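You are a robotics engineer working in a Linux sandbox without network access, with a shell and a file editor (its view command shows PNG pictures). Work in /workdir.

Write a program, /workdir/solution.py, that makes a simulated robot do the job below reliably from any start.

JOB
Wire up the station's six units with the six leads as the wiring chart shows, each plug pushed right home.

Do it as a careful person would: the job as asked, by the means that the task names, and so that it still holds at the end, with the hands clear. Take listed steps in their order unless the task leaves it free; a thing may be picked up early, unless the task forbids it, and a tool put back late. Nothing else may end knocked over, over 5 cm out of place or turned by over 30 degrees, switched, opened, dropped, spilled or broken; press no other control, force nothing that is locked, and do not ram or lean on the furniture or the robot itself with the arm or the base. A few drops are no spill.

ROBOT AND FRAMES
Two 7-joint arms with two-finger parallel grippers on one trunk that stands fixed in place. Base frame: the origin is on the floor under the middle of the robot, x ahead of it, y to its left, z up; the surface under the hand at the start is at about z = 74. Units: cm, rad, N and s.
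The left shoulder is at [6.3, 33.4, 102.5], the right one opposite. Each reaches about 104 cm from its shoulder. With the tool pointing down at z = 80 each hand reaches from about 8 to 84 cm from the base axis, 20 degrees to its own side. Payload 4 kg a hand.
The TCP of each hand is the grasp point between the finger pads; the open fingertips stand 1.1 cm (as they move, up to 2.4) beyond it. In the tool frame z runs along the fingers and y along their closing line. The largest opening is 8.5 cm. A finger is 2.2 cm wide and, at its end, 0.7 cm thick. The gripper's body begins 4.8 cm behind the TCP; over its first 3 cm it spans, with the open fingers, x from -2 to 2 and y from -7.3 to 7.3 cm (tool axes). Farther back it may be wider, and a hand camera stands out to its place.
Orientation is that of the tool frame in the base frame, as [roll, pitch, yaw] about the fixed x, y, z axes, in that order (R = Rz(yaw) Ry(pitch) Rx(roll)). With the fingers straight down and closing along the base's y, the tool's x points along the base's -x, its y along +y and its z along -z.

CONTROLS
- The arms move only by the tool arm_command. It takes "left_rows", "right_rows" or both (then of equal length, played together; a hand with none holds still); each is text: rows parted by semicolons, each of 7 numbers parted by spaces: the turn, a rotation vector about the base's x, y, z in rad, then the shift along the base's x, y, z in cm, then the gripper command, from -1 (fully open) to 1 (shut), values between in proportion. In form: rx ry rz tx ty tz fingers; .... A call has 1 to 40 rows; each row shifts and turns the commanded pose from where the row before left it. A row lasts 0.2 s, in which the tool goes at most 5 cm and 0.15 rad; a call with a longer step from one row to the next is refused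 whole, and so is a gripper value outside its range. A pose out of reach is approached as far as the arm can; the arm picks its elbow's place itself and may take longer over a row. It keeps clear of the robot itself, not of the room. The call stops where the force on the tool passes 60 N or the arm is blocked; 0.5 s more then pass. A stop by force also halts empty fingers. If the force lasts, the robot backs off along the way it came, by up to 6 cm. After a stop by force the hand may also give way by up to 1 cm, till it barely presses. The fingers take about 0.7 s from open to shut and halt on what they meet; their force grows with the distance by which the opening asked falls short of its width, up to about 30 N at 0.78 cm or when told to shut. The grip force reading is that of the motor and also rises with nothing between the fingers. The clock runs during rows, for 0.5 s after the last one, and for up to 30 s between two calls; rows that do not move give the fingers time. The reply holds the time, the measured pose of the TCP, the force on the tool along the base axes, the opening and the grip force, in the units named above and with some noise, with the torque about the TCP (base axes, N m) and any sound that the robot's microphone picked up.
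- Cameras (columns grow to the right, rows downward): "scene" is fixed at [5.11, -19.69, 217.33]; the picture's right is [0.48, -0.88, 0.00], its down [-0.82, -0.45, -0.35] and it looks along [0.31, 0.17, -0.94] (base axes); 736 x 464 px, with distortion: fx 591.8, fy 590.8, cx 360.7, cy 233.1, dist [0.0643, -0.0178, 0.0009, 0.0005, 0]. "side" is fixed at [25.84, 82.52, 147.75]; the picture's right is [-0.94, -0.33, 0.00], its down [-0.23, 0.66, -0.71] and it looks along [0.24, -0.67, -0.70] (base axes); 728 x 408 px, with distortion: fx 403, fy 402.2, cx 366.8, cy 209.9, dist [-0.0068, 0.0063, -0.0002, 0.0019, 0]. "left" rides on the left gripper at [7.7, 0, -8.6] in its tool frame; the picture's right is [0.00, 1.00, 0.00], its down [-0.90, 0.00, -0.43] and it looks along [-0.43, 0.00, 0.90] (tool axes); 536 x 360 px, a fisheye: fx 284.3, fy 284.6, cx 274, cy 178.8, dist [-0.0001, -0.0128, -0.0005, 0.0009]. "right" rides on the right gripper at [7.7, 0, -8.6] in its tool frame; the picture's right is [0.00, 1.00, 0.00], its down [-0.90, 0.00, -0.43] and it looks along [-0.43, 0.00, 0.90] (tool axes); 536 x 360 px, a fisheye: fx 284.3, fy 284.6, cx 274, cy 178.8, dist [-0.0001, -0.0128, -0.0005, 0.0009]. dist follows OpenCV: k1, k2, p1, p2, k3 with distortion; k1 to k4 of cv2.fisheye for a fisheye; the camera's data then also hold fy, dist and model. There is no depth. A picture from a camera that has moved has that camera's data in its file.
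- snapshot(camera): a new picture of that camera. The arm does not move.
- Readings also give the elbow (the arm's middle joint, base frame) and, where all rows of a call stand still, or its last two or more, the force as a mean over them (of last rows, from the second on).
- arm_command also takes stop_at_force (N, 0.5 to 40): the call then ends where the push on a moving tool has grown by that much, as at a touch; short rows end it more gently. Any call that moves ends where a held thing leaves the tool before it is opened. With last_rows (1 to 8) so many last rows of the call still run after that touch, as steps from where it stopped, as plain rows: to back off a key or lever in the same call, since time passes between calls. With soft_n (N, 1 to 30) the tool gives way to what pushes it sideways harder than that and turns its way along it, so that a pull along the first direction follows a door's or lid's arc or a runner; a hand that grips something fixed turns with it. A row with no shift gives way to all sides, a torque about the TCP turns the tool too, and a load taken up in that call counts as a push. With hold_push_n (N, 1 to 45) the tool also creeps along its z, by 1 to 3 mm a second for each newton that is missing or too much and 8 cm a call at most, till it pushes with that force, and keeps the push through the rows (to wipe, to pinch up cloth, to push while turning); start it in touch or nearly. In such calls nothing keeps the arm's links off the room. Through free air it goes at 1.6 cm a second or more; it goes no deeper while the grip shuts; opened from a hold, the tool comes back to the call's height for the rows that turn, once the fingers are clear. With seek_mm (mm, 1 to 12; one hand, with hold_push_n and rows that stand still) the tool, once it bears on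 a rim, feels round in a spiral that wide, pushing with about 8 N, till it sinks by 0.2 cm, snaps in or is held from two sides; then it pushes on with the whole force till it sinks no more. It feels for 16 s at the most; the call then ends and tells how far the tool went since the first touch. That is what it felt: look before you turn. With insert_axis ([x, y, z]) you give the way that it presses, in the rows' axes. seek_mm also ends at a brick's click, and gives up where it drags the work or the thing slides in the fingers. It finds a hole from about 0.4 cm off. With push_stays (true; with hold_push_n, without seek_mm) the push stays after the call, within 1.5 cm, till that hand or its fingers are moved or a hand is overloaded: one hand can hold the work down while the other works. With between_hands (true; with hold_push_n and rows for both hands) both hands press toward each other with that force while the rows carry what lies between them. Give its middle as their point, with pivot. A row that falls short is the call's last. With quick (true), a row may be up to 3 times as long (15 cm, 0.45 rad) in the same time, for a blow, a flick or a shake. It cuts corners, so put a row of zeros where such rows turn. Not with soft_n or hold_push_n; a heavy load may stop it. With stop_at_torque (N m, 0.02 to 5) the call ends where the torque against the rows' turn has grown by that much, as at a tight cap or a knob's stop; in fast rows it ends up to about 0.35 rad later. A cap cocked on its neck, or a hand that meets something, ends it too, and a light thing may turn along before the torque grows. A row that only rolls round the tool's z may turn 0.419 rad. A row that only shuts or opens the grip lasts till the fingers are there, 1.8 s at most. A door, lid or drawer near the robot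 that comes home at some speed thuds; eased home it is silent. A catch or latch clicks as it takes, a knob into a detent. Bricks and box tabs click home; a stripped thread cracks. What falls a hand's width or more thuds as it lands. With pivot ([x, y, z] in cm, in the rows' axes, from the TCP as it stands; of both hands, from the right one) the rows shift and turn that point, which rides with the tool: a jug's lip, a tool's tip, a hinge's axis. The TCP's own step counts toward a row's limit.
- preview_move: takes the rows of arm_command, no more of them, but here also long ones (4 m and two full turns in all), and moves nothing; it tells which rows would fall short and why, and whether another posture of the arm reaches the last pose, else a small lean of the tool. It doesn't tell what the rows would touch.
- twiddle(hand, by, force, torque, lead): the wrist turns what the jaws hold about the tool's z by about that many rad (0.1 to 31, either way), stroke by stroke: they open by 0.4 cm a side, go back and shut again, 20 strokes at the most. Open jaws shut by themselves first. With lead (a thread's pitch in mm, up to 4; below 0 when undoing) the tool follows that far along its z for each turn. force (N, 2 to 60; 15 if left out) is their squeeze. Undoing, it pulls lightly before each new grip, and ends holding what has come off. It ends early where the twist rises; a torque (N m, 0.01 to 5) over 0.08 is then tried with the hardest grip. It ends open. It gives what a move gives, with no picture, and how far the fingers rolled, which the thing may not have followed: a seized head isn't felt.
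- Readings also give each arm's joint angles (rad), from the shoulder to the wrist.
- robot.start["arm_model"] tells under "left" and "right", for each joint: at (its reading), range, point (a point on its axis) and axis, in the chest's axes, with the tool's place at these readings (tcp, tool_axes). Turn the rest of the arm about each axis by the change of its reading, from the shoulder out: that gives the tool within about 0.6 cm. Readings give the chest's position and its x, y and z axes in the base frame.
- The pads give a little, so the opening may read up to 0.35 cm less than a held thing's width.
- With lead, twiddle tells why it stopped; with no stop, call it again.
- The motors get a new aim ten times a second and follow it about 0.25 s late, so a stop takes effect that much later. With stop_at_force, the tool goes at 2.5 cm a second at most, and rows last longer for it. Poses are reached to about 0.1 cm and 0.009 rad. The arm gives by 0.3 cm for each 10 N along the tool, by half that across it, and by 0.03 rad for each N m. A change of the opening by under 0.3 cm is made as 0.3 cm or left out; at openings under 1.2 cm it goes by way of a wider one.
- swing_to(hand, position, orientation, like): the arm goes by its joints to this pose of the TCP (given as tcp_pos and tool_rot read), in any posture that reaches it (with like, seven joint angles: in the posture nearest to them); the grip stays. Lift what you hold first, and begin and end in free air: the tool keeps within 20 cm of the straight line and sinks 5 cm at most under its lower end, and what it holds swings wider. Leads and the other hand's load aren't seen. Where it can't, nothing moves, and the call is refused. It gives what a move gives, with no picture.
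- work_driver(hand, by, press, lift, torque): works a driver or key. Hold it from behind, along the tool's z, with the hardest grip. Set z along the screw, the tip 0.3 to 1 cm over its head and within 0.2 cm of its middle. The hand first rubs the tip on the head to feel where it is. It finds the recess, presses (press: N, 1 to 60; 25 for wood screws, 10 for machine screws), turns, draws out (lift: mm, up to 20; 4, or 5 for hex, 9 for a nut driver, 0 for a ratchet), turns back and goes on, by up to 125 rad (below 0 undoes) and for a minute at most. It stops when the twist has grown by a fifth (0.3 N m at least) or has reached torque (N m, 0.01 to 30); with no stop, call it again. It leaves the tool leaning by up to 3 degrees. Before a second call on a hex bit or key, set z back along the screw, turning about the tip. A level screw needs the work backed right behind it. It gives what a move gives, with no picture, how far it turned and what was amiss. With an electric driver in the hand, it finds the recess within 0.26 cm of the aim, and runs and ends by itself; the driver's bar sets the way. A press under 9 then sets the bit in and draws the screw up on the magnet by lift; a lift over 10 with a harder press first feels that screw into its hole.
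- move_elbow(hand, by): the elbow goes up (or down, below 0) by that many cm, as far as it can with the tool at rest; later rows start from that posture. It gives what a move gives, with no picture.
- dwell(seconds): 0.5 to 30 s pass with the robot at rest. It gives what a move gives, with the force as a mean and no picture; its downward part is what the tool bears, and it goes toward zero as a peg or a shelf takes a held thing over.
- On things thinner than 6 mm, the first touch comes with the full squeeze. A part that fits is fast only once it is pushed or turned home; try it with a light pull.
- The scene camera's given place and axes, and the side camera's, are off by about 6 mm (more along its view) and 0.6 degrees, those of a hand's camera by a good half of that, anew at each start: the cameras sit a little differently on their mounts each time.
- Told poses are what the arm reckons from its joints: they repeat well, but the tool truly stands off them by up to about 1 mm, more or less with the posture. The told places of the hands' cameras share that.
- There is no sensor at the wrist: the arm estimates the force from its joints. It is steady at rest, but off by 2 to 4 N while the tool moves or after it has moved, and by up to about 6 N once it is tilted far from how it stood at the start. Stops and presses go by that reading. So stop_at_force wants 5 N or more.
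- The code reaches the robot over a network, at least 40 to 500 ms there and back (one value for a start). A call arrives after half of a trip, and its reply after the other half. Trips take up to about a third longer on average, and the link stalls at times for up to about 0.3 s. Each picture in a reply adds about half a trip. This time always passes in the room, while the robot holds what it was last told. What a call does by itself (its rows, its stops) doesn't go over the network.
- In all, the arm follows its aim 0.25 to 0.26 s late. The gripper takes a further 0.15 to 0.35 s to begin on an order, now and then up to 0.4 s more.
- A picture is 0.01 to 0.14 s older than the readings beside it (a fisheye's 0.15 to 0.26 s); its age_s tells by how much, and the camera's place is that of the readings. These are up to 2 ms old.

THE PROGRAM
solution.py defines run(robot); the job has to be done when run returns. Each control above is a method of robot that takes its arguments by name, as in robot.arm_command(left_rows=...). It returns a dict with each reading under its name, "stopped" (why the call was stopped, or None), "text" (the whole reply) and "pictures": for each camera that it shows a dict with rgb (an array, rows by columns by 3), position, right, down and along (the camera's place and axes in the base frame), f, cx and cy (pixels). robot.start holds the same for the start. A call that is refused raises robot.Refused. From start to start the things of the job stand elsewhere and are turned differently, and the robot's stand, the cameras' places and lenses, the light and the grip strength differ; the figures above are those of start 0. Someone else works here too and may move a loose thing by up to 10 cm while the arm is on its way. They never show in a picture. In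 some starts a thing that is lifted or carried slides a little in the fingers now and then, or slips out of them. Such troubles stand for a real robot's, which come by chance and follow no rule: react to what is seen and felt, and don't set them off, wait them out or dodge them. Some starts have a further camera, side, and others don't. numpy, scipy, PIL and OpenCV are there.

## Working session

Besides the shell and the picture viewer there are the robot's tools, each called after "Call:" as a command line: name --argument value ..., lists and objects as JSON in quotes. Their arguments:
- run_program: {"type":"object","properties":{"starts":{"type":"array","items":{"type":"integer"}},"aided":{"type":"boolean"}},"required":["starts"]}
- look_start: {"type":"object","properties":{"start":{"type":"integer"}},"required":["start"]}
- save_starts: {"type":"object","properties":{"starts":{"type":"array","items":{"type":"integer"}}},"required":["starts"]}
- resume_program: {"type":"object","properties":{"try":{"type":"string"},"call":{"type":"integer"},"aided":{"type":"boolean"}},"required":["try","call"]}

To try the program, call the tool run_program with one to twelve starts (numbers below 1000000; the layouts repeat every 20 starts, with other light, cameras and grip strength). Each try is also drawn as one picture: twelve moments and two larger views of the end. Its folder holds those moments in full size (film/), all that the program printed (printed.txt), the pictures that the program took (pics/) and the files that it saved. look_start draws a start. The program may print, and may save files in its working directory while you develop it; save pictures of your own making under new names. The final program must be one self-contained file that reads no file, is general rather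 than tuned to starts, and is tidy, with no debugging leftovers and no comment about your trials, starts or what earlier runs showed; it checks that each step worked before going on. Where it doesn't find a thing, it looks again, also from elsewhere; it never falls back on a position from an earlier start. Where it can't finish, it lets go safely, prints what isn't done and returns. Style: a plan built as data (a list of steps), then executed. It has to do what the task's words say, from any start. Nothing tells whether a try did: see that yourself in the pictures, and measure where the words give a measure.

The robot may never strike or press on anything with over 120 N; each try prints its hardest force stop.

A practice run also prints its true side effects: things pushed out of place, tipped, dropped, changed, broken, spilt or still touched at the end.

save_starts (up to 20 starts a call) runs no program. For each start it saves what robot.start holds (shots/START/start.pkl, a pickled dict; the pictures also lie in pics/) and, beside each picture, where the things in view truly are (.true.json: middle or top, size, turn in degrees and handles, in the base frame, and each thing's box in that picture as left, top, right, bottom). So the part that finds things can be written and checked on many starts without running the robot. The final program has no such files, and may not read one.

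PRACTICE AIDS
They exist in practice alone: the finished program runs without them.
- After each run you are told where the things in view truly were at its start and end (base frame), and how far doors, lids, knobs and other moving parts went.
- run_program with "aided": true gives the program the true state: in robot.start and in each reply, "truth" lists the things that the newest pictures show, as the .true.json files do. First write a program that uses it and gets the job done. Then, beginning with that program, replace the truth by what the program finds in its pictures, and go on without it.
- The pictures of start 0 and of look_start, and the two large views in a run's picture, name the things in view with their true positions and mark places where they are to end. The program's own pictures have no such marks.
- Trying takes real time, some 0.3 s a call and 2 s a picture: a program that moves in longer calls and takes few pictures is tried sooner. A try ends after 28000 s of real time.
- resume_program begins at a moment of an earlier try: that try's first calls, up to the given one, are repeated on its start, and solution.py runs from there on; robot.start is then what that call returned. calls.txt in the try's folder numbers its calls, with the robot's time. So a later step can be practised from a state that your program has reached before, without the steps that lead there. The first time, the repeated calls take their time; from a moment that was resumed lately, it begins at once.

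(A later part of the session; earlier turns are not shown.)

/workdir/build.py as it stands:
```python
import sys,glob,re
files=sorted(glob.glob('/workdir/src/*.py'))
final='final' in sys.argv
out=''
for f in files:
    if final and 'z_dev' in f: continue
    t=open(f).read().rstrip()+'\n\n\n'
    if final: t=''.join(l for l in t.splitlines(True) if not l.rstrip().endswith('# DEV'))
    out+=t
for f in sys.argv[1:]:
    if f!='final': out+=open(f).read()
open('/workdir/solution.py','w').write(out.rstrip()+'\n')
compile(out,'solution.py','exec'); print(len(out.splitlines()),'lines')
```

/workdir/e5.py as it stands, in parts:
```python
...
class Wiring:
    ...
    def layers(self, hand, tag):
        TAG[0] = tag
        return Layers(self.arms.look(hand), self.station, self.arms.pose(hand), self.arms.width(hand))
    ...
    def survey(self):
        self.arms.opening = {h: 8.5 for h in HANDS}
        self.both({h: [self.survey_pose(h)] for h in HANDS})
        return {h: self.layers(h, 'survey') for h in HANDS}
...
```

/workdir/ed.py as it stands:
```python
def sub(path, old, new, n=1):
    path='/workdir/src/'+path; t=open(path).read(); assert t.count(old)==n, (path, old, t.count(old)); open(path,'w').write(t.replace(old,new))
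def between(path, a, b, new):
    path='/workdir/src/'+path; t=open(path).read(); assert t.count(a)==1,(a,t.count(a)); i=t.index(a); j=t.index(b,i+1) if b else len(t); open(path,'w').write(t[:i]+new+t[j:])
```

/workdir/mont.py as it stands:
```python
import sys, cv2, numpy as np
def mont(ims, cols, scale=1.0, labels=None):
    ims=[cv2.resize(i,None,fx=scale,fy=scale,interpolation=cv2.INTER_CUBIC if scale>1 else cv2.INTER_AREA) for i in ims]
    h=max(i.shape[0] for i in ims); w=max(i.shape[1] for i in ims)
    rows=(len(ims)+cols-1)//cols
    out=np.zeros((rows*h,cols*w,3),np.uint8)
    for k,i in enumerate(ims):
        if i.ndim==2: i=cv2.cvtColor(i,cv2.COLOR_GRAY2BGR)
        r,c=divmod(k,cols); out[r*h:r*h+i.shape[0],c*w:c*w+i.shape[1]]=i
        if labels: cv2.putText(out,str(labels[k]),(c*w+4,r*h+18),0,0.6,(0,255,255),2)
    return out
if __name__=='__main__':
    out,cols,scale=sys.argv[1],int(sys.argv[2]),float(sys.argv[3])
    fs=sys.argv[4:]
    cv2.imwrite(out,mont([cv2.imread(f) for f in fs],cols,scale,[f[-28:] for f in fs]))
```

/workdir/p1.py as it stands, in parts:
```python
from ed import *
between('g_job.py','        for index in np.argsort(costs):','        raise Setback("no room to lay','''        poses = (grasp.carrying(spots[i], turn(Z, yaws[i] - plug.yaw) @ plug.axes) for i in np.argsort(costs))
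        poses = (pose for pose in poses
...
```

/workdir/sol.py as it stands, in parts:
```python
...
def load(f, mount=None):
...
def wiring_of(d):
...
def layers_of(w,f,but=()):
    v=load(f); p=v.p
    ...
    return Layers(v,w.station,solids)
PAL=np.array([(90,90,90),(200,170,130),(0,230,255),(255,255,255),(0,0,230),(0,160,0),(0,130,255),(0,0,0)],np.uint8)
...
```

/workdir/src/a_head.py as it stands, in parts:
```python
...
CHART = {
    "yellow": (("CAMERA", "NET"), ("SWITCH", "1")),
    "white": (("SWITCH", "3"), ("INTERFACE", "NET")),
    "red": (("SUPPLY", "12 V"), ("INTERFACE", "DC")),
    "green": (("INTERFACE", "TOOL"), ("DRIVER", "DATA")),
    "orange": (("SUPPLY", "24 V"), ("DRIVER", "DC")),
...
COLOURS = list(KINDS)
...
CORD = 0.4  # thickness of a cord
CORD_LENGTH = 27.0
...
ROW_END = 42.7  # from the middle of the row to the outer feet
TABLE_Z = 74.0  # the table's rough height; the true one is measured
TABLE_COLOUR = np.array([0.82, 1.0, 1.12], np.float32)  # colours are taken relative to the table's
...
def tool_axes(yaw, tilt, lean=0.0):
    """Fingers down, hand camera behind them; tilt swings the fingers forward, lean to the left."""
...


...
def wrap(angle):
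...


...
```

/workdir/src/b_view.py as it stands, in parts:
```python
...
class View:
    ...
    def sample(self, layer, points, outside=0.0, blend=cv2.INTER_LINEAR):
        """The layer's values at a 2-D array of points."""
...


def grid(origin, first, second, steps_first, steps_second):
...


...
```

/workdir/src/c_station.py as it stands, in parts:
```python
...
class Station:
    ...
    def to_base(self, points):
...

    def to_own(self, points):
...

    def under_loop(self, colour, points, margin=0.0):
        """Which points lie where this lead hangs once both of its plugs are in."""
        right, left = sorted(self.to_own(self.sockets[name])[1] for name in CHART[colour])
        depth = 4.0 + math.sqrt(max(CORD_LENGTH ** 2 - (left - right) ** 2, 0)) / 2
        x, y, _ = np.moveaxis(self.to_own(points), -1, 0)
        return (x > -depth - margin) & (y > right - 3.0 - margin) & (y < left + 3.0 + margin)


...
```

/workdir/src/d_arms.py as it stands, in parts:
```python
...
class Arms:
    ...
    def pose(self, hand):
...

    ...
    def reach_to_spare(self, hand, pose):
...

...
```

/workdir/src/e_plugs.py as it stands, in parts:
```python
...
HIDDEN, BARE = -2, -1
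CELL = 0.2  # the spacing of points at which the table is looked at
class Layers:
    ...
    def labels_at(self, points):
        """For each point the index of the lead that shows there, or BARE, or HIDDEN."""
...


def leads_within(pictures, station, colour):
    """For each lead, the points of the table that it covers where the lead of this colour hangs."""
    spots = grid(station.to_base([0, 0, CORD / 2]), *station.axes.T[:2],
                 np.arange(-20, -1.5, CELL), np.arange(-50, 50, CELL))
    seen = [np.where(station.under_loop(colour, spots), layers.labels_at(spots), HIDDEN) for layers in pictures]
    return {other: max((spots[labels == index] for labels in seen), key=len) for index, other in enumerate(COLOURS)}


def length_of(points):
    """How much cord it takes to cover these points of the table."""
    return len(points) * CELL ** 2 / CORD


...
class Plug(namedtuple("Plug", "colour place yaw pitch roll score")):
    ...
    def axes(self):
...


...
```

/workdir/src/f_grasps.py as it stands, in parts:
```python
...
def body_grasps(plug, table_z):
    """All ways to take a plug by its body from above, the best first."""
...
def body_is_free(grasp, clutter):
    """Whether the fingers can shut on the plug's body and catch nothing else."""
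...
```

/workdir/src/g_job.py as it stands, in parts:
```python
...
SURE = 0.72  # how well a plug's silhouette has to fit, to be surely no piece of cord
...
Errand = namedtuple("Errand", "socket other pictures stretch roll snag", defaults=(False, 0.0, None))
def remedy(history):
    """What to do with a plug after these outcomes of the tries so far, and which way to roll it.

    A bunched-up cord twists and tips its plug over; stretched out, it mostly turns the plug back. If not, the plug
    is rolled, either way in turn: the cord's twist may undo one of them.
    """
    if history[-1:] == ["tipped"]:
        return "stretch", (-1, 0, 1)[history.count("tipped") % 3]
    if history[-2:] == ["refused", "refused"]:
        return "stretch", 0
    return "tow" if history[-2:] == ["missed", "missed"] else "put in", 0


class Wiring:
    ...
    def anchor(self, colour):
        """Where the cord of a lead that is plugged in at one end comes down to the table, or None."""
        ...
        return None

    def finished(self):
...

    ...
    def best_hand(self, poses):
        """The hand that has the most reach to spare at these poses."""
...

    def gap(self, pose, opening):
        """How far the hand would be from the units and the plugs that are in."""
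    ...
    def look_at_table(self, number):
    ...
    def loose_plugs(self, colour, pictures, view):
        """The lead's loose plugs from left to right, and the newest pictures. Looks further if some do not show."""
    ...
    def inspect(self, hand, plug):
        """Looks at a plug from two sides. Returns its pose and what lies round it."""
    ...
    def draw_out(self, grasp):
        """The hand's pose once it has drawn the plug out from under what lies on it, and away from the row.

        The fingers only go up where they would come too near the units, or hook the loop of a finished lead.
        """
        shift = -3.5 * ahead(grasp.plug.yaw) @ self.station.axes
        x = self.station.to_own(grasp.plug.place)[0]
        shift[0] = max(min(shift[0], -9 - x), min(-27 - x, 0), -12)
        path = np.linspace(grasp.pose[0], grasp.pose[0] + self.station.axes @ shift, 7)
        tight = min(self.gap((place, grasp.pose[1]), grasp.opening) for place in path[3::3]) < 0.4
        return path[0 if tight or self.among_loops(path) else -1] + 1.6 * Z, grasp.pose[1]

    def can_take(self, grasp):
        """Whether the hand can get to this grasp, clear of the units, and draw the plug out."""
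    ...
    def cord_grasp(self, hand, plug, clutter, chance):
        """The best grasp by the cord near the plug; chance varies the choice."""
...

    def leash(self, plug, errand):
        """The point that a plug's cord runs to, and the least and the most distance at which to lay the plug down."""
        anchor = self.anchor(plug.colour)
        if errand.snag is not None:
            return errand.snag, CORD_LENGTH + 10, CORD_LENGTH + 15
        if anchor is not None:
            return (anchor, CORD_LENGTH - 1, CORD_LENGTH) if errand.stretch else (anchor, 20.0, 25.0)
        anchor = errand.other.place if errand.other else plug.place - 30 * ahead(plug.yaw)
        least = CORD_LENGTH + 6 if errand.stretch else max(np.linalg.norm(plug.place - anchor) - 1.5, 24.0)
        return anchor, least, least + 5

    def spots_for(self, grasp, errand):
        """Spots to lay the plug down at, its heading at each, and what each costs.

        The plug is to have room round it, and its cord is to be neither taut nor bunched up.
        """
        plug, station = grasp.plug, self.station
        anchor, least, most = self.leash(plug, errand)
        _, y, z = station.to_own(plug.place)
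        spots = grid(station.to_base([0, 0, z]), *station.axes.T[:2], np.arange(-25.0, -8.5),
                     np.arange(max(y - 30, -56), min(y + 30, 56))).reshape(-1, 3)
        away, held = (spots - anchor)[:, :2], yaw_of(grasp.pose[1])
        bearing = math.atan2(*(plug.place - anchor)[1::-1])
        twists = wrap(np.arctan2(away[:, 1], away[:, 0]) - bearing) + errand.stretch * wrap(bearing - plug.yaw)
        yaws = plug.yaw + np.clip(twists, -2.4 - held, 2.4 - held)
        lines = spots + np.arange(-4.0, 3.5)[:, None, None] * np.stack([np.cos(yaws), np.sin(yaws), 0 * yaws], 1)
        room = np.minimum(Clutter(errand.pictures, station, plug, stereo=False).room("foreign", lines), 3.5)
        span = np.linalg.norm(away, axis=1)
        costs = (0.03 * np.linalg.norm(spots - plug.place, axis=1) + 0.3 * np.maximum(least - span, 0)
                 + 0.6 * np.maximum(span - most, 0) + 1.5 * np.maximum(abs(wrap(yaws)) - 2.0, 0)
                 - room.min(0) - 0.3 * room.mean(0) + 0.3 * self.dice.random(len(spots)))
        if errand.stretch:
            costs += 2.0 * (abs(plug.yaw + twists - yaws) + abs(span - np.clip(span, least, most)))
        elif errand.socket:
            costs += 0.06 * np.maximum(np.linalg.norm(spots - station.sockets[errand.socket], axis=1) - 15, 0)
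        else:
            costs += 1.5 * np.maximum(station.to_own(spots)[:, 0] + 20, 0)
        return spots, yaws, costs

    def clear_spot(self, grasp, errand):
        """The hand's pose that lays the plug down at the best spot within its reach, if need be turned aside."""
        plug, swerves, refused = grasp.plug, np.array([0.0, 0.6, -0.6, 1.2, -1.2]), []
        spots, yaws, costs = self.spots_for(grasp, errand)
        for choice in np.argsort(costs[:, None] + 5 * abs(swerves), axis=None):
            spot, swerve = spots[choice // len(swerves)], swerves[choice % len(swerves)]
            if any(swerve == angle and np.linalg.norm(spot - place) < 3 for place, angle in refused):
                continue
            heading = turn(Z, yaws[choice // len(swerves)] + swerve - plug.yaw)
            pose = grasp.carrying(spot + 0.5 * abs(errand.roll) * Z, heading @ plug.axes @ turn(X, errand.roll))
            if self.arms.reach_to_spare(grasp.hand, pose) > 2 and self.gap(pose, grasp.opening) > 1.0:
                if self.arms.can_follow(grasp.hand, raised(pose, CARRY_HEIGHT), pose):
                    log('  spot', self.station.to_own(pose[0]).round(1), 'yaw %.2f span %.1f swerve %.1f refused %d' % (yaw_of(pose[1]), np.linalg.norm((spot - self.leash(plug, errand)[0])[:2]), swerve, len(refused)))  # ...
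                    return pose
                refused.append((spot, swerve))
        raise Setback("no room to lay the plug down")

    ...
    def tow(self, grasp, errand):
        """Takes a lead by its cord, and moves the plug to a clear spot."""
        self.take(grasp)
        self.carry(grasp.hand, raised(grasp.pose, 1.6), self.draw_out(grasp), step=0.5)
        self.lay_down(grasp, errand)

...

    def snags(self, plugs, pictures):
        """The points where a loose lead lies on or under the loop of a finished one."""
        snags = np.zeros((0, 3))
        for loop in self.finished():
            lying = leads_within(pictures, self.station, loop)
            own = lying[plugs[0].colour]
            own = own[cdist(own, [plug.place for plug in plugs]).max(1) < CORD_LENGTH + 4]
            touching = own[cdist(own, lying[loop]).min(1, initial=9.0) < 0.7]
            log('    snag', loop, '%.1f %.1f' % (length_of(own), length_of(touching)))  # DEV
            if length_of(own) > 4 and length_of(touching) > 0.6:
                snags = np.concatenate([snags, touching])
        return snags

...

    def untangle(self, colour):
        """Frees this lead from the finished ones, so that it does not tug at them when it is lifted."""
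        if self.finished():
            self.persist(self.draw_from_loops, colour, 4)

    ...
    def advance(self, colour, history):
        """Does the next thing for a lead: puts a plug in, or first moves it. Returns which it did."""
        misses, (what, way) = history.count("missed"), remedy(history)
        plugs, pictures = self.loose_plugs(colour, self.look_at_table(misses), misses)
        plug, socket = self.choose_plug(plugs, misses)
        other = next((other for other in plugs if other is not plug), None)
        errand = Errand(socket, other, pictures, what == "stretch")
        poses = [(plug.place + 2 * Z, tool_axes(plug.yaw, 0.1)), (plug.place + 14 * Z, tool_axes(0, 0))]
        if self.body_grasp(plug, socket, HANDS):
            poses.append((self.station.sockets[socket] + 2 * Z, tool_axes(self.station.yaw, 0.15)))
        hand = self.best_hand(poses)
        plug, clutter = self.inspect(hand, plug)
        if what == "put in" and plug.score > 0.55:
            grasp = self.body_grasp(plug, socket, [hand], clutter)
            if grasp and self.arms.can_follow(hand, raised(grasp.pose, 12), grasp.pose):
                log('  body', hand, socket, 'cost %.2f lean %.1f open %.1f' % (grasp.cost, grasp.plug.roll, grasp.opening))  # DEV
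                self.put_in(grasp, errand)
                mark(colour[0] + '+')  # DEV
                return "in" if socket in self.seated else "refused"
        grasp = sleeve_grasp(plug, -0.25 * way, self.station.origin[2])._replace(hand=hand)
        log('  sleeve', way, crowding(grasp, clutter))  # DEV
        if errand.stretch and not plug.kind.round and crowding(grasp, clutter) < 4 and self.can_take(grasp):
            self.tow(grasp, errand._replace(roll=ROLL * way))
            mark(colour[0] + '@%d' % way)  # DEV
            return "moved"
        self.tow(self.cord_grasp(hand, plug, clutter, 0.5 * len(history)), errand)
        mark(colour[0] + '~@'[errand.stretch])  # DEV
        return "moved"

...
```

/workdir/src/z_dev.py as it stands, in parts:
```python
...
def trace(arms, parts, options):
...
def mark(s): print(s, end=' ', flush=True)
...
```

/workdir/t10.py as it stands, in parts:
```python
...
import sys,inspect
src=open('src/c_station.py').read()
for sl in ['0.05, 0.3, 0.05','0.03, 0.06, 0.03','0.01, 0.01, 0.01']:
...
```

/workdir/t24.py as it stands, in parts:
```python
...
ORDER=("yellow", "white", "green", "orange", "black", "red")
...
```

```bash
cd /workdir && python3 - <<'EOF'
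import glob,re,collections
by=collections.defaultdict(list)
for d in sorted(glob.glob('runs/010_*')+glob.glob('runs/02[456]_*')):
    s=int(d.split('start')[1]); t=open(d+'/printed.txt').read().split('All tw')[0].split('Could not')[0]
    t=re.sub(r'!\(([^)]*)\)',lambda m:'!'+m[1].split()[-1][:4],t); t=re.sub(r'(\S+)( \1){2,}',lambda m:'%s*%d'%(m[1],len(m[0].split())),t)
    t=re.sub(r'(\w)\+ \1\+',lambda m:m[1].upper(),t)
    by[s%20].append('%3d %s'%(s,t.replace('\n',' ')[:130]))
for k in sorted(by):
    for l in by[k]: print('L%-2d'%k,l)
EOF
```

```text
L0   40 w> w> r> Y W b> G O B R 
L0   60 w> w> r> Y W b> G O B r~ r~ !in R 
L0   80 w> w> r> Y W b> G O B R 
L1   21 Y W G o+ o~ o+ B R 
L1   41 Y W G o+ o~ o+ B R 
L2   22 w> w> y+ y~*3 y+ w+ w~ !side w@ !side w@ !side w@ !side w@ !side w@ !side w@ !side w@ 
L2   42 w> w> Y w+ w~ !flat w@0 w~ w+ G O b+ !slip b+ R 
L2   62 w> w> y+ !slip y+ w+ w~ w+ G O B R 
L2   82 w> w> y+ !some*7 y~ y~ y+ w< w~ W G O b< b~ b~ B R 
L3   23 Y W o> G O B R 
L3   43 Y W o> G O B R 
L4   44 Y W G b> b> o+ o~ o+ B R 
L5   25 r> Y W o> G O B r~*5 R 
L5   45 r> Y W o> G O B r~ r~ R 
L5   65 r> Y W o> G O B !some r< !sigh*11 !lead !sigh*4 !lead !sigh*5 
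L6   46 Y W o> G O B R 
L7   47 w> !in Y r> w~ w~ W o> !slip G O B R 
L7   67 w> y+ y~ y+ r> w~ W o> G !slip O B r+ r~ !body !slip*3 POP r~ !body r~ R amiss ['white'] !flat !lead !flat !lead !flat w@0 !flat w
L7   67 w> y+ y~ y+ r> w~ W o> G O B R 
L7   87 w>*6 y+ y~ y+ r> w~ w~ !in w+ w@0 W o> g~ g+ g~ g+ o~ O B R 
L8   28 Y w+ !in w+ G !slip O B R 
L8   48 Y w+ !in w+ G O B R 
L8   68 Y W G O B R 
L9   29 Y W G O B R 
L9   49 Y W G O B R 
L10  30 w> Y W G b> o+ o~ o+ B R 
L10  50 w> Y W G b> o+ o~ o+ B R 
L11  31 w> Y W G O B R 
L11  51 w> Y W G O B R 
L11  71 w> Y W G O b< b~ B R 
L12  52 w> Y W o> o> g+ g~ g+ o~ O B R 
L13  53 w> w> Y W o> G O B R 
L14  34 Y W G O B R 
L14  54 Y W G O B R 
L15  35 w> y~ Y W G O B R 
L15  55 w> y~ y+ y~ !flat y@0 y+ W G O !slip B R 
L16  36 Y W o> G O B R 
L16  56 Y W o> G O B R r~ r+ 
L17  57 w> w> Y W g~ G o+ o~ o+ B R 
L17  77 w> w> Y w<*4 W g~ G o+ o~ o+ !slip B R 
L18  58 w> w> Y W o> G !fing O B !slip R 
L19  39 y~ Y W G O b+ b~ b+ R 
L19  59 y~ Y W G O b+ b~*3 b+ R 
L19  79 y~ Y W G O b< b~ b~ !slip B R 
```

```bash
cd /workdir && cat > t25.py <<'EOF'
exec(open('sol.py').read())
import re
ims=[];names=[]
seen=set()
for d in sorted(glob.glob('runs/02[456]_*')+glob.glob('runs/010_*')):
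    s=int(d.split('start')[1])%20
    if s in seen: continue
    seen.add(s); w=wiring_of(d)
    Ls=[layers_of(w,f) for f in sorted(glob.glob(d+'/p01[23]_*survey.pkl'))]
    if len(Ls)<2: Ls=[layers_of(w,f) for f in sorted(glob.glob(d+'/p00[01]_*survey.pkl'))]
    sp=grid(w.station.to_base([0,0,0.3]),*w.station.axes.T[:2],np.arange(8,-31,-0.15),np.arange(58,-52,-0.15))
    lab=[L.labels_at(sp) for L in Ls]; half=(w.station.to_own(sp)[...,1]>0)
    a=np.where(half,lab[0],lab[1]); b=np.where(half,lab[1],lab[0]); lab=np.where(a==HIDDEN,b,a)
    im=PAL[lab.astype(int)+2].copy(); im[lab==HIDDEN]=PAL[1]*0.9
    for c in CHART:
        m=w.station.under_loop(c,sp)&(w.station.to_own(sp)[...,0]<0); e=m&~ndimage.binary_erosion(m); e&=(np.indices(e.shape).sum(0)//3%2==0); im[e]=PAL[COLOURS.index(c)+2]
    ims.append((s,im))
ims.sort(key=lambda p:p[0])
cv2.imwrite('v.png',mont([i for s,i in ims[:10]],2,1.0,['L%d'%s for s,i in ims[:10]]))
cv2.imwrite('v2.png',mont([i for s,i in ims[10:]],2,1.0,['L%d'%s for s,i in ims[10:]]))
EOF
python3 t25.py
```

```text
(no output)
```

View /workdir/v.png

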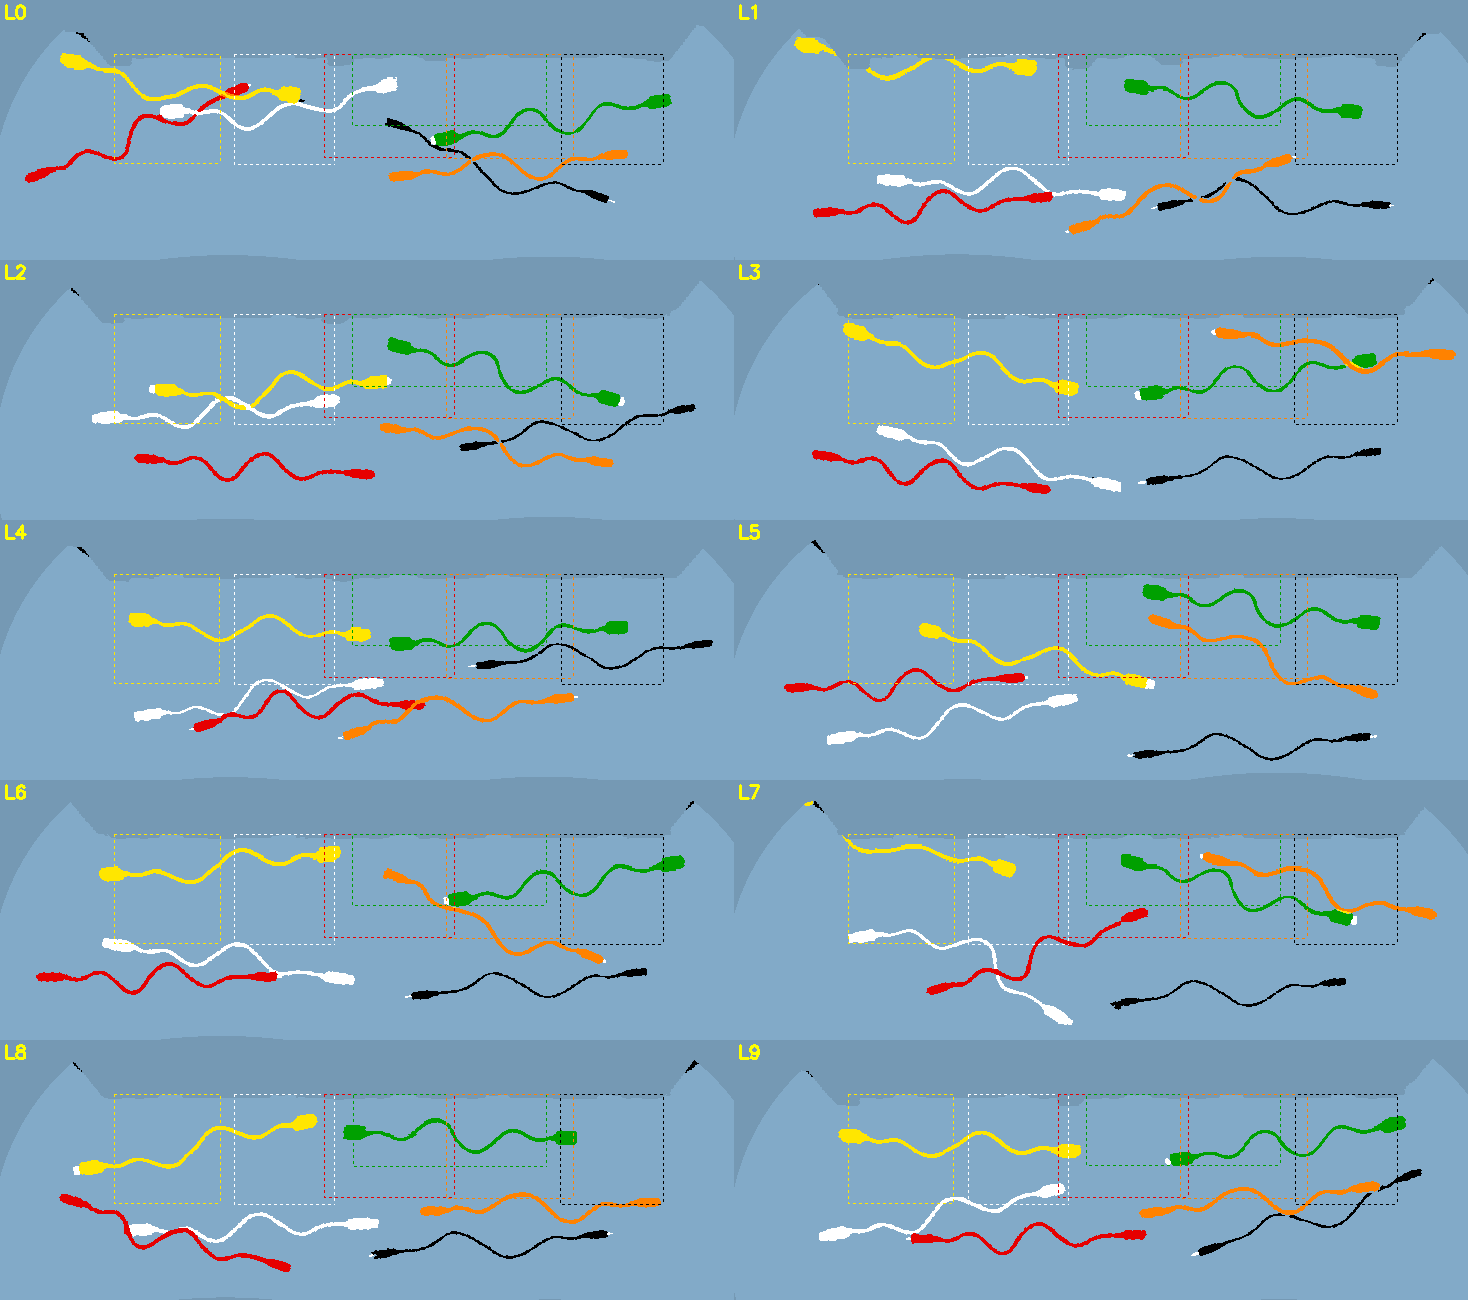

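View /workdir/v2.png

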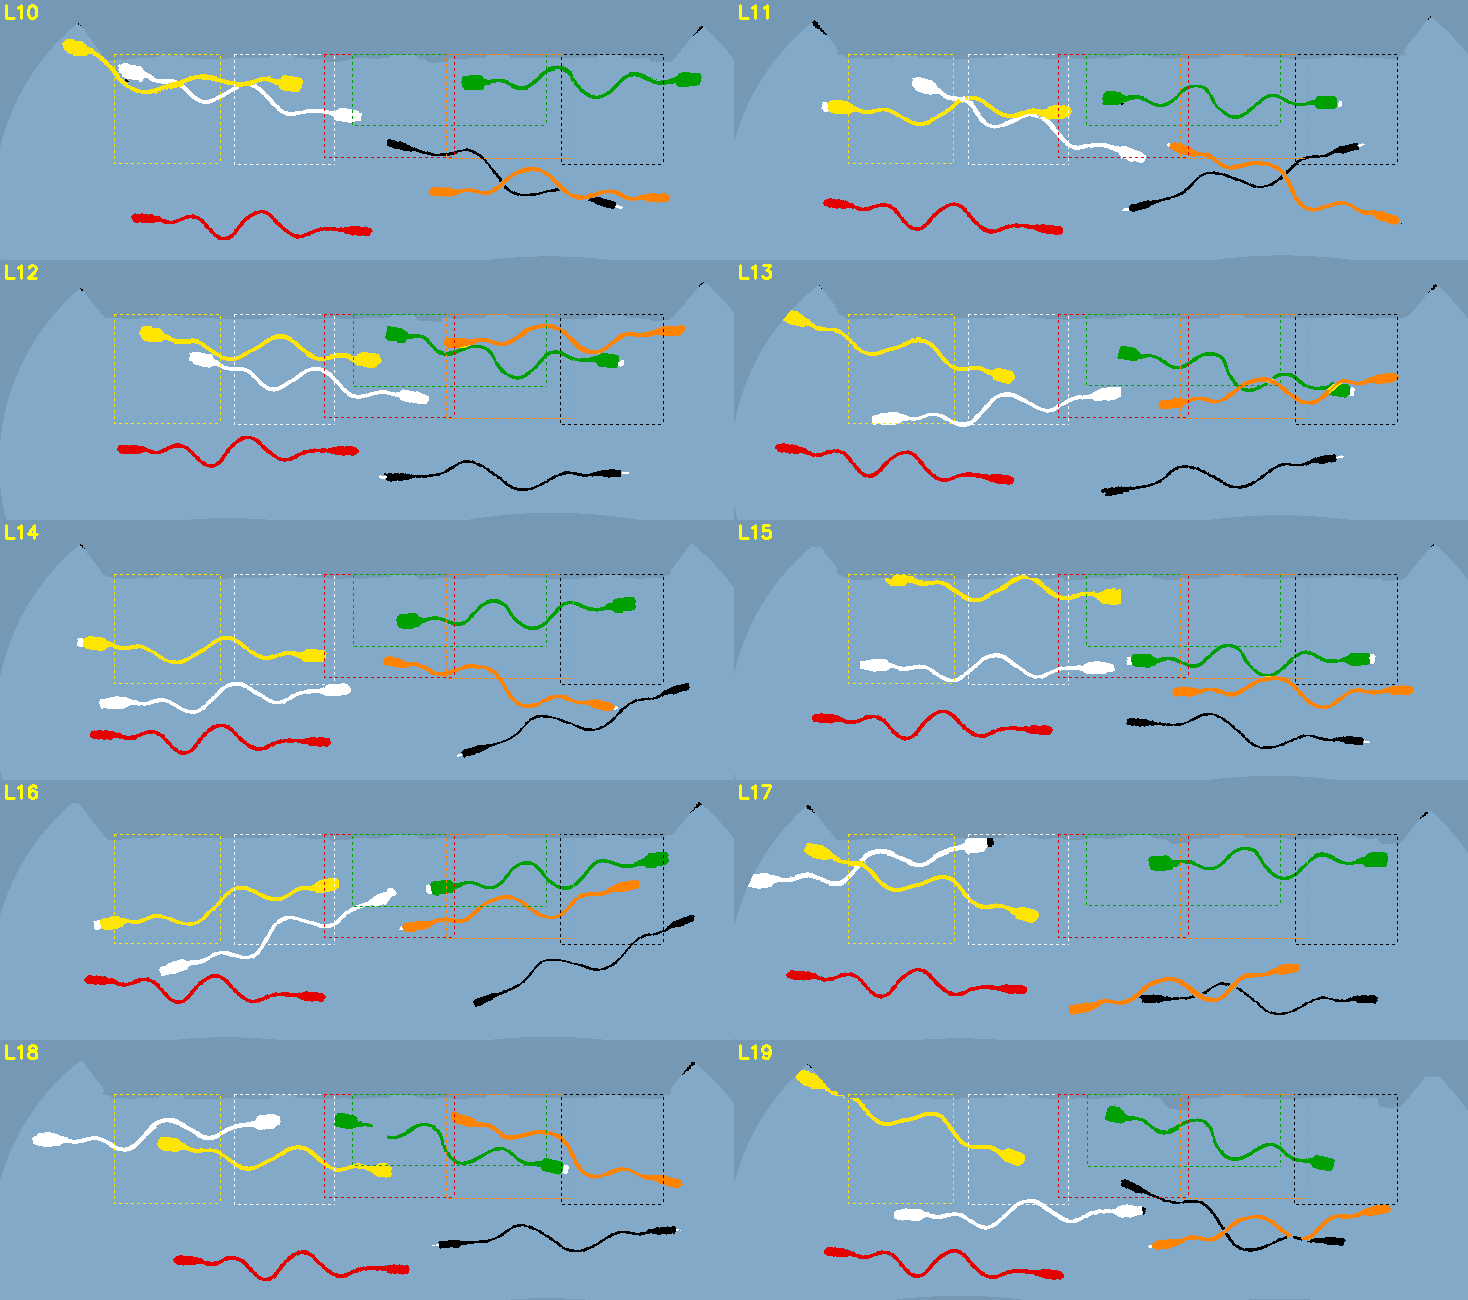

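```bash
cd /workdir && cat > t26.py <<'EOF'
# ortho views at every snag test that fired, and the next survey
exec(open('sol.py').read())
import sys,re
ims=[];names=[]
for d in sorted(sum([glob.glob('runs/%s*'%r) for r in sys.argv[1:]],[])):
    w=wiring_of(d); pics=[]; want=[]; prev=False
    lines=open(d+'/trace.txt').read().split('\n'); col=None
    for l in lines:
        if 'picture' in l: pics.append(l.split()[1])
        m=re.match(r'## (\w+)',l)
        if m: col=m[1]
        m=re.match(r' +snag (\w+) ([\d.]+) ([\d.]+)',l)
        if m:
            fired=float(m[2])>4 and float(m[3])>0.6
            if (fired or prev==col) and (not want or want[-1][0]!=pics[-2:]): want.append((pics[-2:],col))
            if fired: prev=col
    for fs,col in want:
        y=w.station.to_own(np.mean([w.station.sockets[n] for n in CHART[col]],0))[1]; y={'white':26,'red':20,'black':-26,'orange':-16,'green':-10}[col]
        v=load(d+'/'+fs[0 if y>0 else 1])
        sp=grid(w.station.to_base([0,y,0.3]),*w.station.axes.T[:2],np.arange(1,-29,-0.14),np.arange(26,-26,-0.14))
        ims.append(v.sample(v.p['rgb'],sp)[...,::-1].copy()); names.append('%s %s %s'%(d.split('start')[1],fs[0][1:4],col))
cv2.imwrite('v.png',mont(ims[:20],4,1.0,names[:20])); print(len(ims))
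EOF
python3 t26.py 026
```

```text
14
```

View /workdir/v.png

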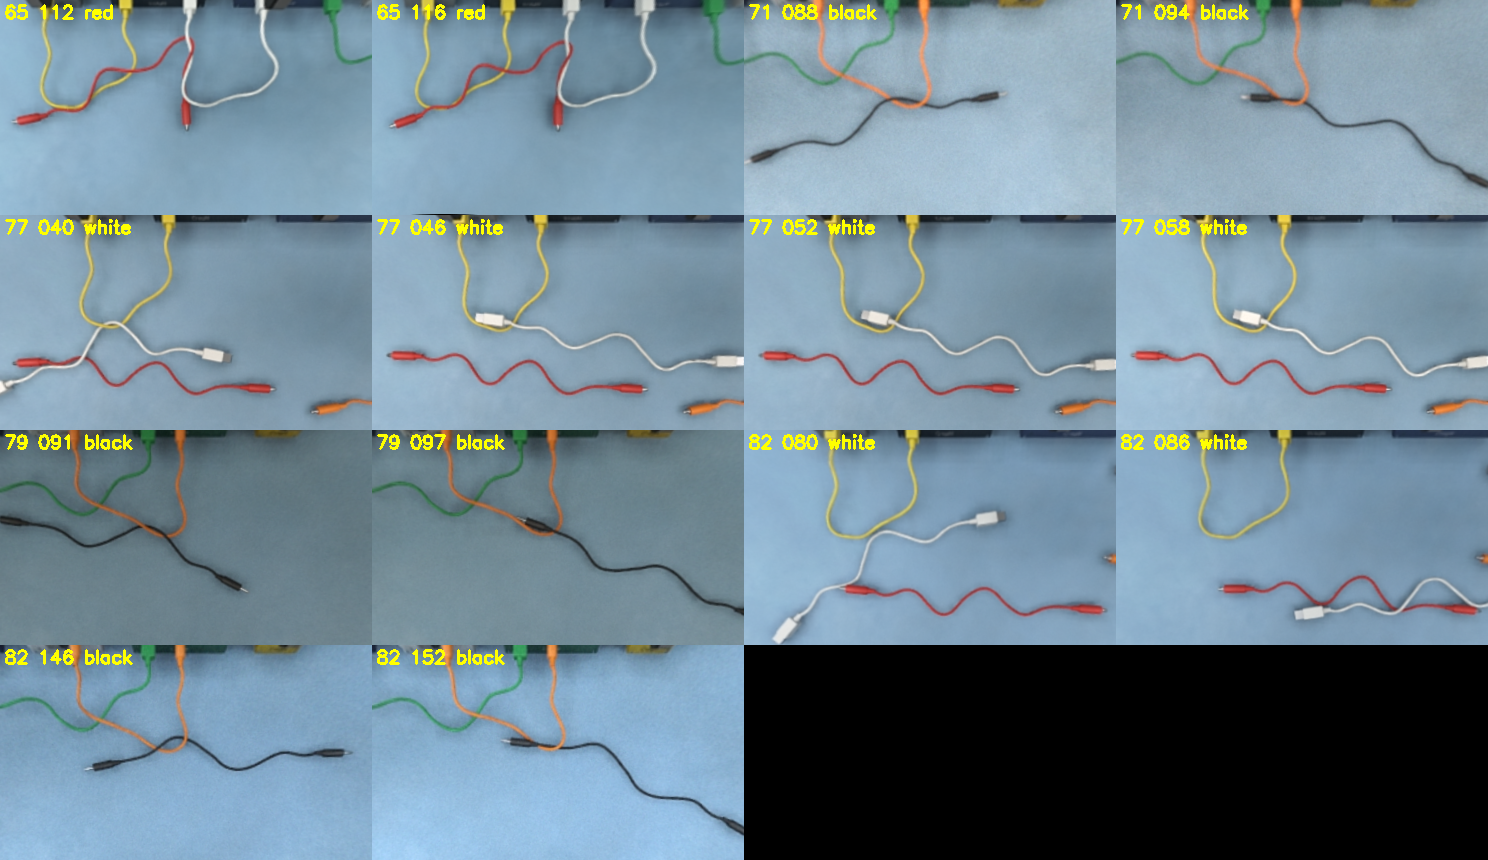

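```bash
cd /workdir && cp -r src old/src_026 && cat > /tmp/e.py <<'EOF'
from ed import *
sub('a_head.py','''TABLE_Z = 74.0''','''TABLE_EDGE = -30.0  # the table's front edge, from the units' faces
TABLE_Z = 74.0''')
between('e_plugs.py','def leads_within(','def length_of(','''def leads_within(pictures, station, region):
    """For each lead, the points of the table that it covers within a region (a test for points)."""
    spots = grid(station.to_base([0, 0, CORD / 2]), *station.axes.T[:2],
                 np.arange(TABLE_EDGE + 2, -1.5, CELL), np.arange(-56, 56, CELL))
    seen = [np.where(region(spots), layers.labels_at(spots), HIDDEN) for layers in pictures]
    return {colour: max((spots[labels == index] for labels in seen), key=len) for index, colour in enumerate(COLOURS)}


''')
sub('c_station.py','''        return (x > -depth - margin) & (y > right - 3.0 - margin) & (y < left + 3.0 + margin)''',
'''        return (x > -depth - margin) & (abs(y - (left + right) / 2) < (left - right) / 2 + 3.0 + max(margin, 0))''')
sub('c_station.py','''        """Which points lie where this lead hangs once both of its plugs are in."""''',
'''        """Which points lie where this lead hangs once both plugs are in. A margin below 0 leaves out the tip."""''')
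sub('g_job.py','''        return "stretch", 0
    return "tow"''','''        return "stretch", 0
    if history[-3:] == ["missed"] * 3:
        return "uncover", 0
    return "tow"''')
sub('g_job.py','''        x = self.station.to_own(grasp.plug.place)[0]
        shift[0] = max(min(shift[0], -9 - x), min(-27 - x, 0), -12)
''','''        x = self.station.to_own([grasp.plug.place, grasp.pose[0]])[:, 0]
        shift[0] = max(min(shift[0], -9 - x[0]), min(TABLE_EDGE + 3 - x.min(), 0), -12)
''')
sub('g_job.py','''np.arange(-25.0, -8.5),''','''np.arange(TABLE_EDGE + 5, -8.5),''')
sub('g_job.py','''        elif errand.socket:
''','''        elif errand.snag is not None:
            costs += 1.5 * np.maximum(least - span, 0)
        elif errand.socket:
''')
sub('g_job.py','''        """The hand's pose that lays the plug down at the best spot within its reach, if need be turned aside."""
        plug, swerves, refused = grasp.plug, np.array([0.0, 0.6, -0.6, 1.2, -1.2]), []
''','''        """The hand's pose that lays the plug down at the best spot within its reach, if need be turned aside.

        The more cord hangs from the fingers, the farther they keep from the table's edge.
        """
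        plug, swerves, refused = grasp.plug, np.array([0.0, 0.6, -0.6, 1.2, -1.2]), []
        limit = TABLE_EDGE + 1.5 + min(np.linalg.norm((grasp.pose[0] - plug.place)[:2]), 9.0)
''')
sub('g_job.py','''            if self.arms.reach_to_spare(grasp.hand, pose) > 2 and self.gap(pose, grasp.opening) > 1.0:
''','''            if (self.station.to_own(pose[0])[0] > limit and self.arms.reach_to_spare(grasp.hand, pose) > 2
                    and self.gap(pose, grasp.opening) > 1.0):
''')
between('g_job.py','    def snags(self','    def untangle(self','''    def loose_leads(self, pictures, region, but):
        """The other leads that lie within a region and are not plugged in anywhere, and how much of them does."""
        return {colour: length_of(points) for colour, points in leads_within(pictures, self.station, region).items()
                if colour != but and self.anchor(colour) is None}

    def snags(self, plugs, pictures):
        """The points where a loose lead may be threaded through a finished loop that is far from its own sockets."""
        snags, sockets = np.zeros((0, 3)), [self.station.sockets[name] for name in CHART[plugs[0].colour]]
        for loop in self.finished():
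            lying = leads_within(pictures, self.station, functools.partial(self.station.under_loop, loop))
            own = lying[plugs[0].colour]
            own = own[cdist(own, [plug.place for plug in plugs]).max(1) < CORD_LENGTH + 4]
            touching = own[cdist(own, lying[loop]).min(1, initial=9.0) < 0.7]
            log('    snag', loop, '%.1f %.1f %.1f' % (length_of(own), length_of(touching), cdist(touching, sockets).sum(1).max(initial=0)))  # DEV
            if length_of(own) > 4 and length_of(touching) > 0.6:
                snags = np.concatenate([snags, touching])
        return snags if cdist(snags, sockets).sum(1).max(initial=0) > CORD_LENGTH + 13 else snags[:0]

    def pull_past(self, snag, plug, pictures, chance):
        """Pulls a loose lead by the end that has this plug, until all of it has passed the snag."""
        y = self.station.to_own(snag)[1] + math.copysign(CORD_LENGTH + 5, plug.place[1] - snag[1])
        hand = self.best_hand([(place + height * Z, tool_axes(0, 0)) for height in (2, 12)
                               for place in (plug.place, self.station.to_base([-20, np.clip(y, -56, 56), 0]))])
        self.tow(self.cord_grasp(hand, *self.inspect(hand, plug), chance), Errand(None, None, pictures, snag=snag))
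        mark(plug.colour[0] + '<')  # DEV

    def draw_from_loops(self, colour, number):
        """Pulls a loose lead out of the loops that it may be threaded through. Returns whether it lay free."""
        plugs, pictures = self.loose_plugs(colour, self.look_at_table(number), number)
        snags = self.snags(plugs, pictures)
        if not len(snags):
            return True
        plugs.sort(key=lambda plug: np.linalg.norm(plug.place - self.station.sockets[CHART[colour][0]]))
        plug = plugs[number // 2 % len(plugs)]
        self.pull_past(snags[cdist(snags, [plug.place]).argmin()], plug, pictures, 0.7 * number)
        return False

    def uncover(self, plug, pictures, number):
        """Pulls away, by its far end, a loose lead that lies at this plug. Returns whether there was one."""
        lengths = self.loose_leads(pictures, lambda spots: np.linalg.norm(spots - plug.place, axis=-1) < 5, plug.colour)
        if max(lengths.values(), default=0) < 3:
            return False
        plugs, pictures = self.loose_plugs(max(lengths, key=lengths.get), pictures, number)
        self.pull_past(plug.place, max(plugs, key=lambda end: np.linalg.norm(end.place - plug.place)), pictures, 0.7)
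        return True

    def move_one_aside(self, colour, number):
        """Moves one end of a loose lead away from where this lead will hang. Returns whether none lay there."""
        pictures, region = self.look_at_table(number), functools.partial(self.station.under_loop, colour, margin=-3)
        others = [other for other, length in self.loose_leads(pictures, region, colour).items() if length > 4]
        log('#### room for', colour, others)  # DEV
        if not others:
            return True
        plugs, pictures = self.loose_plugs(others[number % len(others)], pictures, number)
        plugs.sort(key=lambda plug: -self.station.to_own(plug.place)[0])
        hand = self.best_hand([(plugs[0].place + 2 * Z, tool_axes(0, 0)), (plugs[0].place + 14 * Z, tool_axes(0, 0))])
        grasp = self.cord_grasp(hand, *self.inspect(hand, plugs[0]), 0.7 * number)
        self.tow(grasp, Errand(None, plugs[1] if len(plugs) > 1 else None, pictures))
        mark(grasp.plug.colour[0] + '>')  # DEV
        return False

''')
sub('g_job.py','''        other = next((other for other in plugs if other is not plug), None)
''','''        if what == "uncover" and self.uncover(plug, pictures, misses):
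            return "moved"
        other = next((other for other in plugs if other is not plug), None)
''')
EOF
PYTHONPATH=. python3 /tmp/e.py && cat > t27.py <<'EOF'
# offline: which leads the first tidy would move, and which snags fire
exec(open('sol.py').read())
import sys,re
log=lambda *a:None
seen={}
for d in sorted(glob.glob('runs/02[456]_*')+glob.glob('runs/010_*')):
    s=int(d.split('start')[1])%20
    if s in seen: continue
    w=wiring_of(d)
    Ls=[layers_of(w,f) for f in sorted(glob.glob(d+'/p01[23]_*survey.pkl'))]
    seen[s]=' | '.join('%s: %s'%(c[0],' '.join('%s%.0f'%(k[0],v) for k,v in w.loose_leads(Ls,functools.partial(w.station.under_loop,c,margin=-3),c).items() if v>1.5 and ORDER.index(k)>ORDER.index(c))) for ORDER in [("yellow", "white", "green", "orange", "black", "red")] for c in ORDER[:5])
for s in sorted(seen): print(s,seen[s])
EOF
python3 t27.py & python3 t24.py 026 024_start4[257] 025_start5[79] 025_start6[027] 010_start2[25] 024_start51; wait
```

```text
010_start22 white 1.9 (p058)
010_start25 red 12.3 (p104)
0 y: w25 r27 | w: r8 | g:  | o:  | b: 
1 y:  | w:  | g:  | o:  | b: 
2 y: w4 | w:  | g:  | o:  | b: 
3 y:  | w:  | g: o25 | o:  | b: 
4 y:  | w:  | g:  | o: b7 | b: 
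5 y:  | w:  | g: o14 | o:  | b: 
6 y:  | w:  | g: o19 | o:  | b: 
7 y:  | w:  | g: o27 | o:  | b: 
8 y:  | w:  | g:  | o:  | b: 
9 y:  | w:  | g:  | o:  | b: 
10 y: w39 | w:  | g:  | o:  | b: 
11 y: w24 | w:  | g:  | o:  | b: 
12 y: w19 | w:  | g: o34 | o:  | b: 
13 y:  | w:  | g:  | o:  | b: 
14 y:  | w:  | g:  | o:  | b: 
15 y: w7 | w:  | g:  | o:  | b: 
16 y:  | w:  | g:  | o:  | b: 
17 y: w32 | w:  | g:  | o:  | b: 
18 y: w32 | w:  | g: o32 | o:  | b: 
19 y:  | w:  | g:  | o:  | b: 
024_start42 white 6.6 (p040)
024_start45 red 13.3 (p104)
024_start47 red 5.5 (p139)
024_start51 black 4.2 (p082)
025_start57 white 6.6 (p040)
025_start59 black 1.8 (p082)
025_start60 red 14.4 (p116)
025_start62 white 7.7 (p045)
025_start67 red 8.2 (p129)
026_start65 red?
026_start67 
026_start71 
026_start77 white 1.6 (p064)
026_start79 
026_start80 
026_start82 
026_start87 
```

```bash
cd /workdir && sed -i 's/^log=lambda \*a:None/log=lambda *a:(print("     ",*a) if "snag" in a[0] and float(a[2].split()[1])>0 else None)/' t24.py && (python3 t24.py 024_start4[257] 025_start5[79] > /tmp/a.txt & python3 t24.py 025_start6[027] 010_start2[25] 024_start51 010_start3[19] > /tmp/b.txt; wait; cat /tmp/a.txt /tmp/b.txt)
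```

```text
          snag yellow 20.9 6.6 54.0
          snag orange 14.2 2.5 39.5
024_start42 white 6.6 (p040)
          snag yellow 29.6 7.2 85.7
          snag white 12.7 6.1 52.2
024_start45 red 13.3 (p104)
          snag white 23.9 5.5 50.9
024_start47 red 5.5 (p139)
          snag yellow 26.3 6.6 57.4
025_start57 white 6.6 (p040)
          snag orange 13.1 1.8 40.3
025_start59 black 1.8 (p082)
          snag yellow 21.0 1.9 54.5
          snag orange 12.4 2.5 39.3
010_start22 white 1.9 (p058)
          snag yellow 21.1 6.3 87.1
          snag white 11.8 6.0 52.6
010_start25 red 12.3 (p104)
          snag orange 8.0 3.6 40.6
010_start31 black 3.6 (p082)
          snag orange 12.8 1.2 40.6
010_start39 black 1.2 (p083)
          snag orange 9.4 4.2 40.5
024_start51 black 4.2 (p082)
          snag yellow 16.9 8.0 82.7
          snag white 16.8 6.4 52.0
025_start60 red 14.4 (p116)
          snag yellow 22.7 7.7 50.9
          snag orange 13.4 2.4 38.8
025_start62 white 7.7 (p045)
          snag white 28.4 8.2 49.8
025_start67 red 8.2 (p129)
```

```bash
cd /workdir && cat > /tmp/e.py <<'EOF'
from ed import *
sub('g_job.py','CORD_LENGTH + 13 else','CORD_LENGTH + 18 else')
sub('g_job.py','if length > 4]','if length > 5]')
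sub('g_job.py','''        plugs.sort(key=lambda plug: np.linalg.norm(plug.place - self.station.sockets[CHART[colour][0]]))
''','''        plugs.sort(key=lambda plug: plug.place[1] * (snags[:, 1].mean() - self.station.sockets[CHART[colour][0]][1]))
''')
sub('g_job.py','''    def leash(self''','''    def towing_grasp(self, hand, plug, setbacks):
        """Looks at a plug that is to be moved. Returns a grasp by its body, which keeps it flat, or else by its cord."""
        plug, clutter = self.inspect(hand, plug)
        facing = plug._replace(yaw=wrap(plug.yaw + math.pi * (abs(plug.yaw) > 2.2)))
        for grasp in body_grasps(facing, self.station.origin[2]) if plug.score > SURE and not setbacks else []:
            upright, grasp = grasp.plug.roll == plug.roll, grasp._replace(hand=hand, plug=plug)
            if upright and body_is_free(grasp, clutter) and self.can_take(grasp):
                log('  by body', hand, 'cost %.2f' % grasp.cost, self.station.to_own(grasp.pose[0]).round(1))  # DEV
                return grasp
        return self.cord_grasp(hand, plug, clutter, 0.7 * setbacks)

    def leash(self''')
sub('g_job.py','''def pull_past(self, snag, plug, pictures, chance):''','''def pull_past(self, snag, plug, pictures, setbacks=0):''')
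sub('g_job.py','''self.tow(self.cord_grasp(hand, *self.inspect(hand, plug), chance), Errand''','''self.tow(self.towing_grasp(hand, plug, setbacks), Errand''')
sub('g_job.py','''plug, pictures, 0.7 * number)''','''plug, pictures, number)''')
sub('g_job.py',''' - plug.place)), pictures, 0.7)''',''' - plug.place)), pictures)''')
sub('g_job.py','''        grasp = self.cord_grasp(hand, *self.inspect(hand, plugs[0]), 0.7 * number)
        self.tow(grasp, Errand(None, plugs[1] if len(plugs) > 1 else None, pictures))
        mark(grasp.plug.colour[0] + '>')  # DEV
''','''        self.tow(self.towing_grasp(hand, plugs[0], number), Errand(None, plugs[1] if plugs[1:] else None, pictures))
        mark(plugs[0].colour[0] + '>')  # DEV
''')
sub('g_job.py','"""Takes a lead by its cord, and moves the plug to a clear spot."""','"""Takes hold of a lead, and moves its plug to a clear spot."""')
EOF
PYTHONPATH=. python3 /tmp/e.py && grep -n "def can_take" -A6 src/g_job.py && python3 build.py
```

```text
256:    def can_take(self, grasp):
257-        """Whether the hand can get to this grasp, clear of the units, and draw the plug out."""
258-        if self.gap(grasp.pose, grasp.opening) < 0.4:
259-            return False
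260-        drawn = self.draw_out(grasp)
261-        return (min(self.arms.reach_to_spare(grasp.hand, pose) for pose in (grasp.pose, drawn)) > 0
262-                and self.arms.can_follow(grasp.hand, raised(grasp.pose, 12), grasp.pose, drawn))
1589 lines
```

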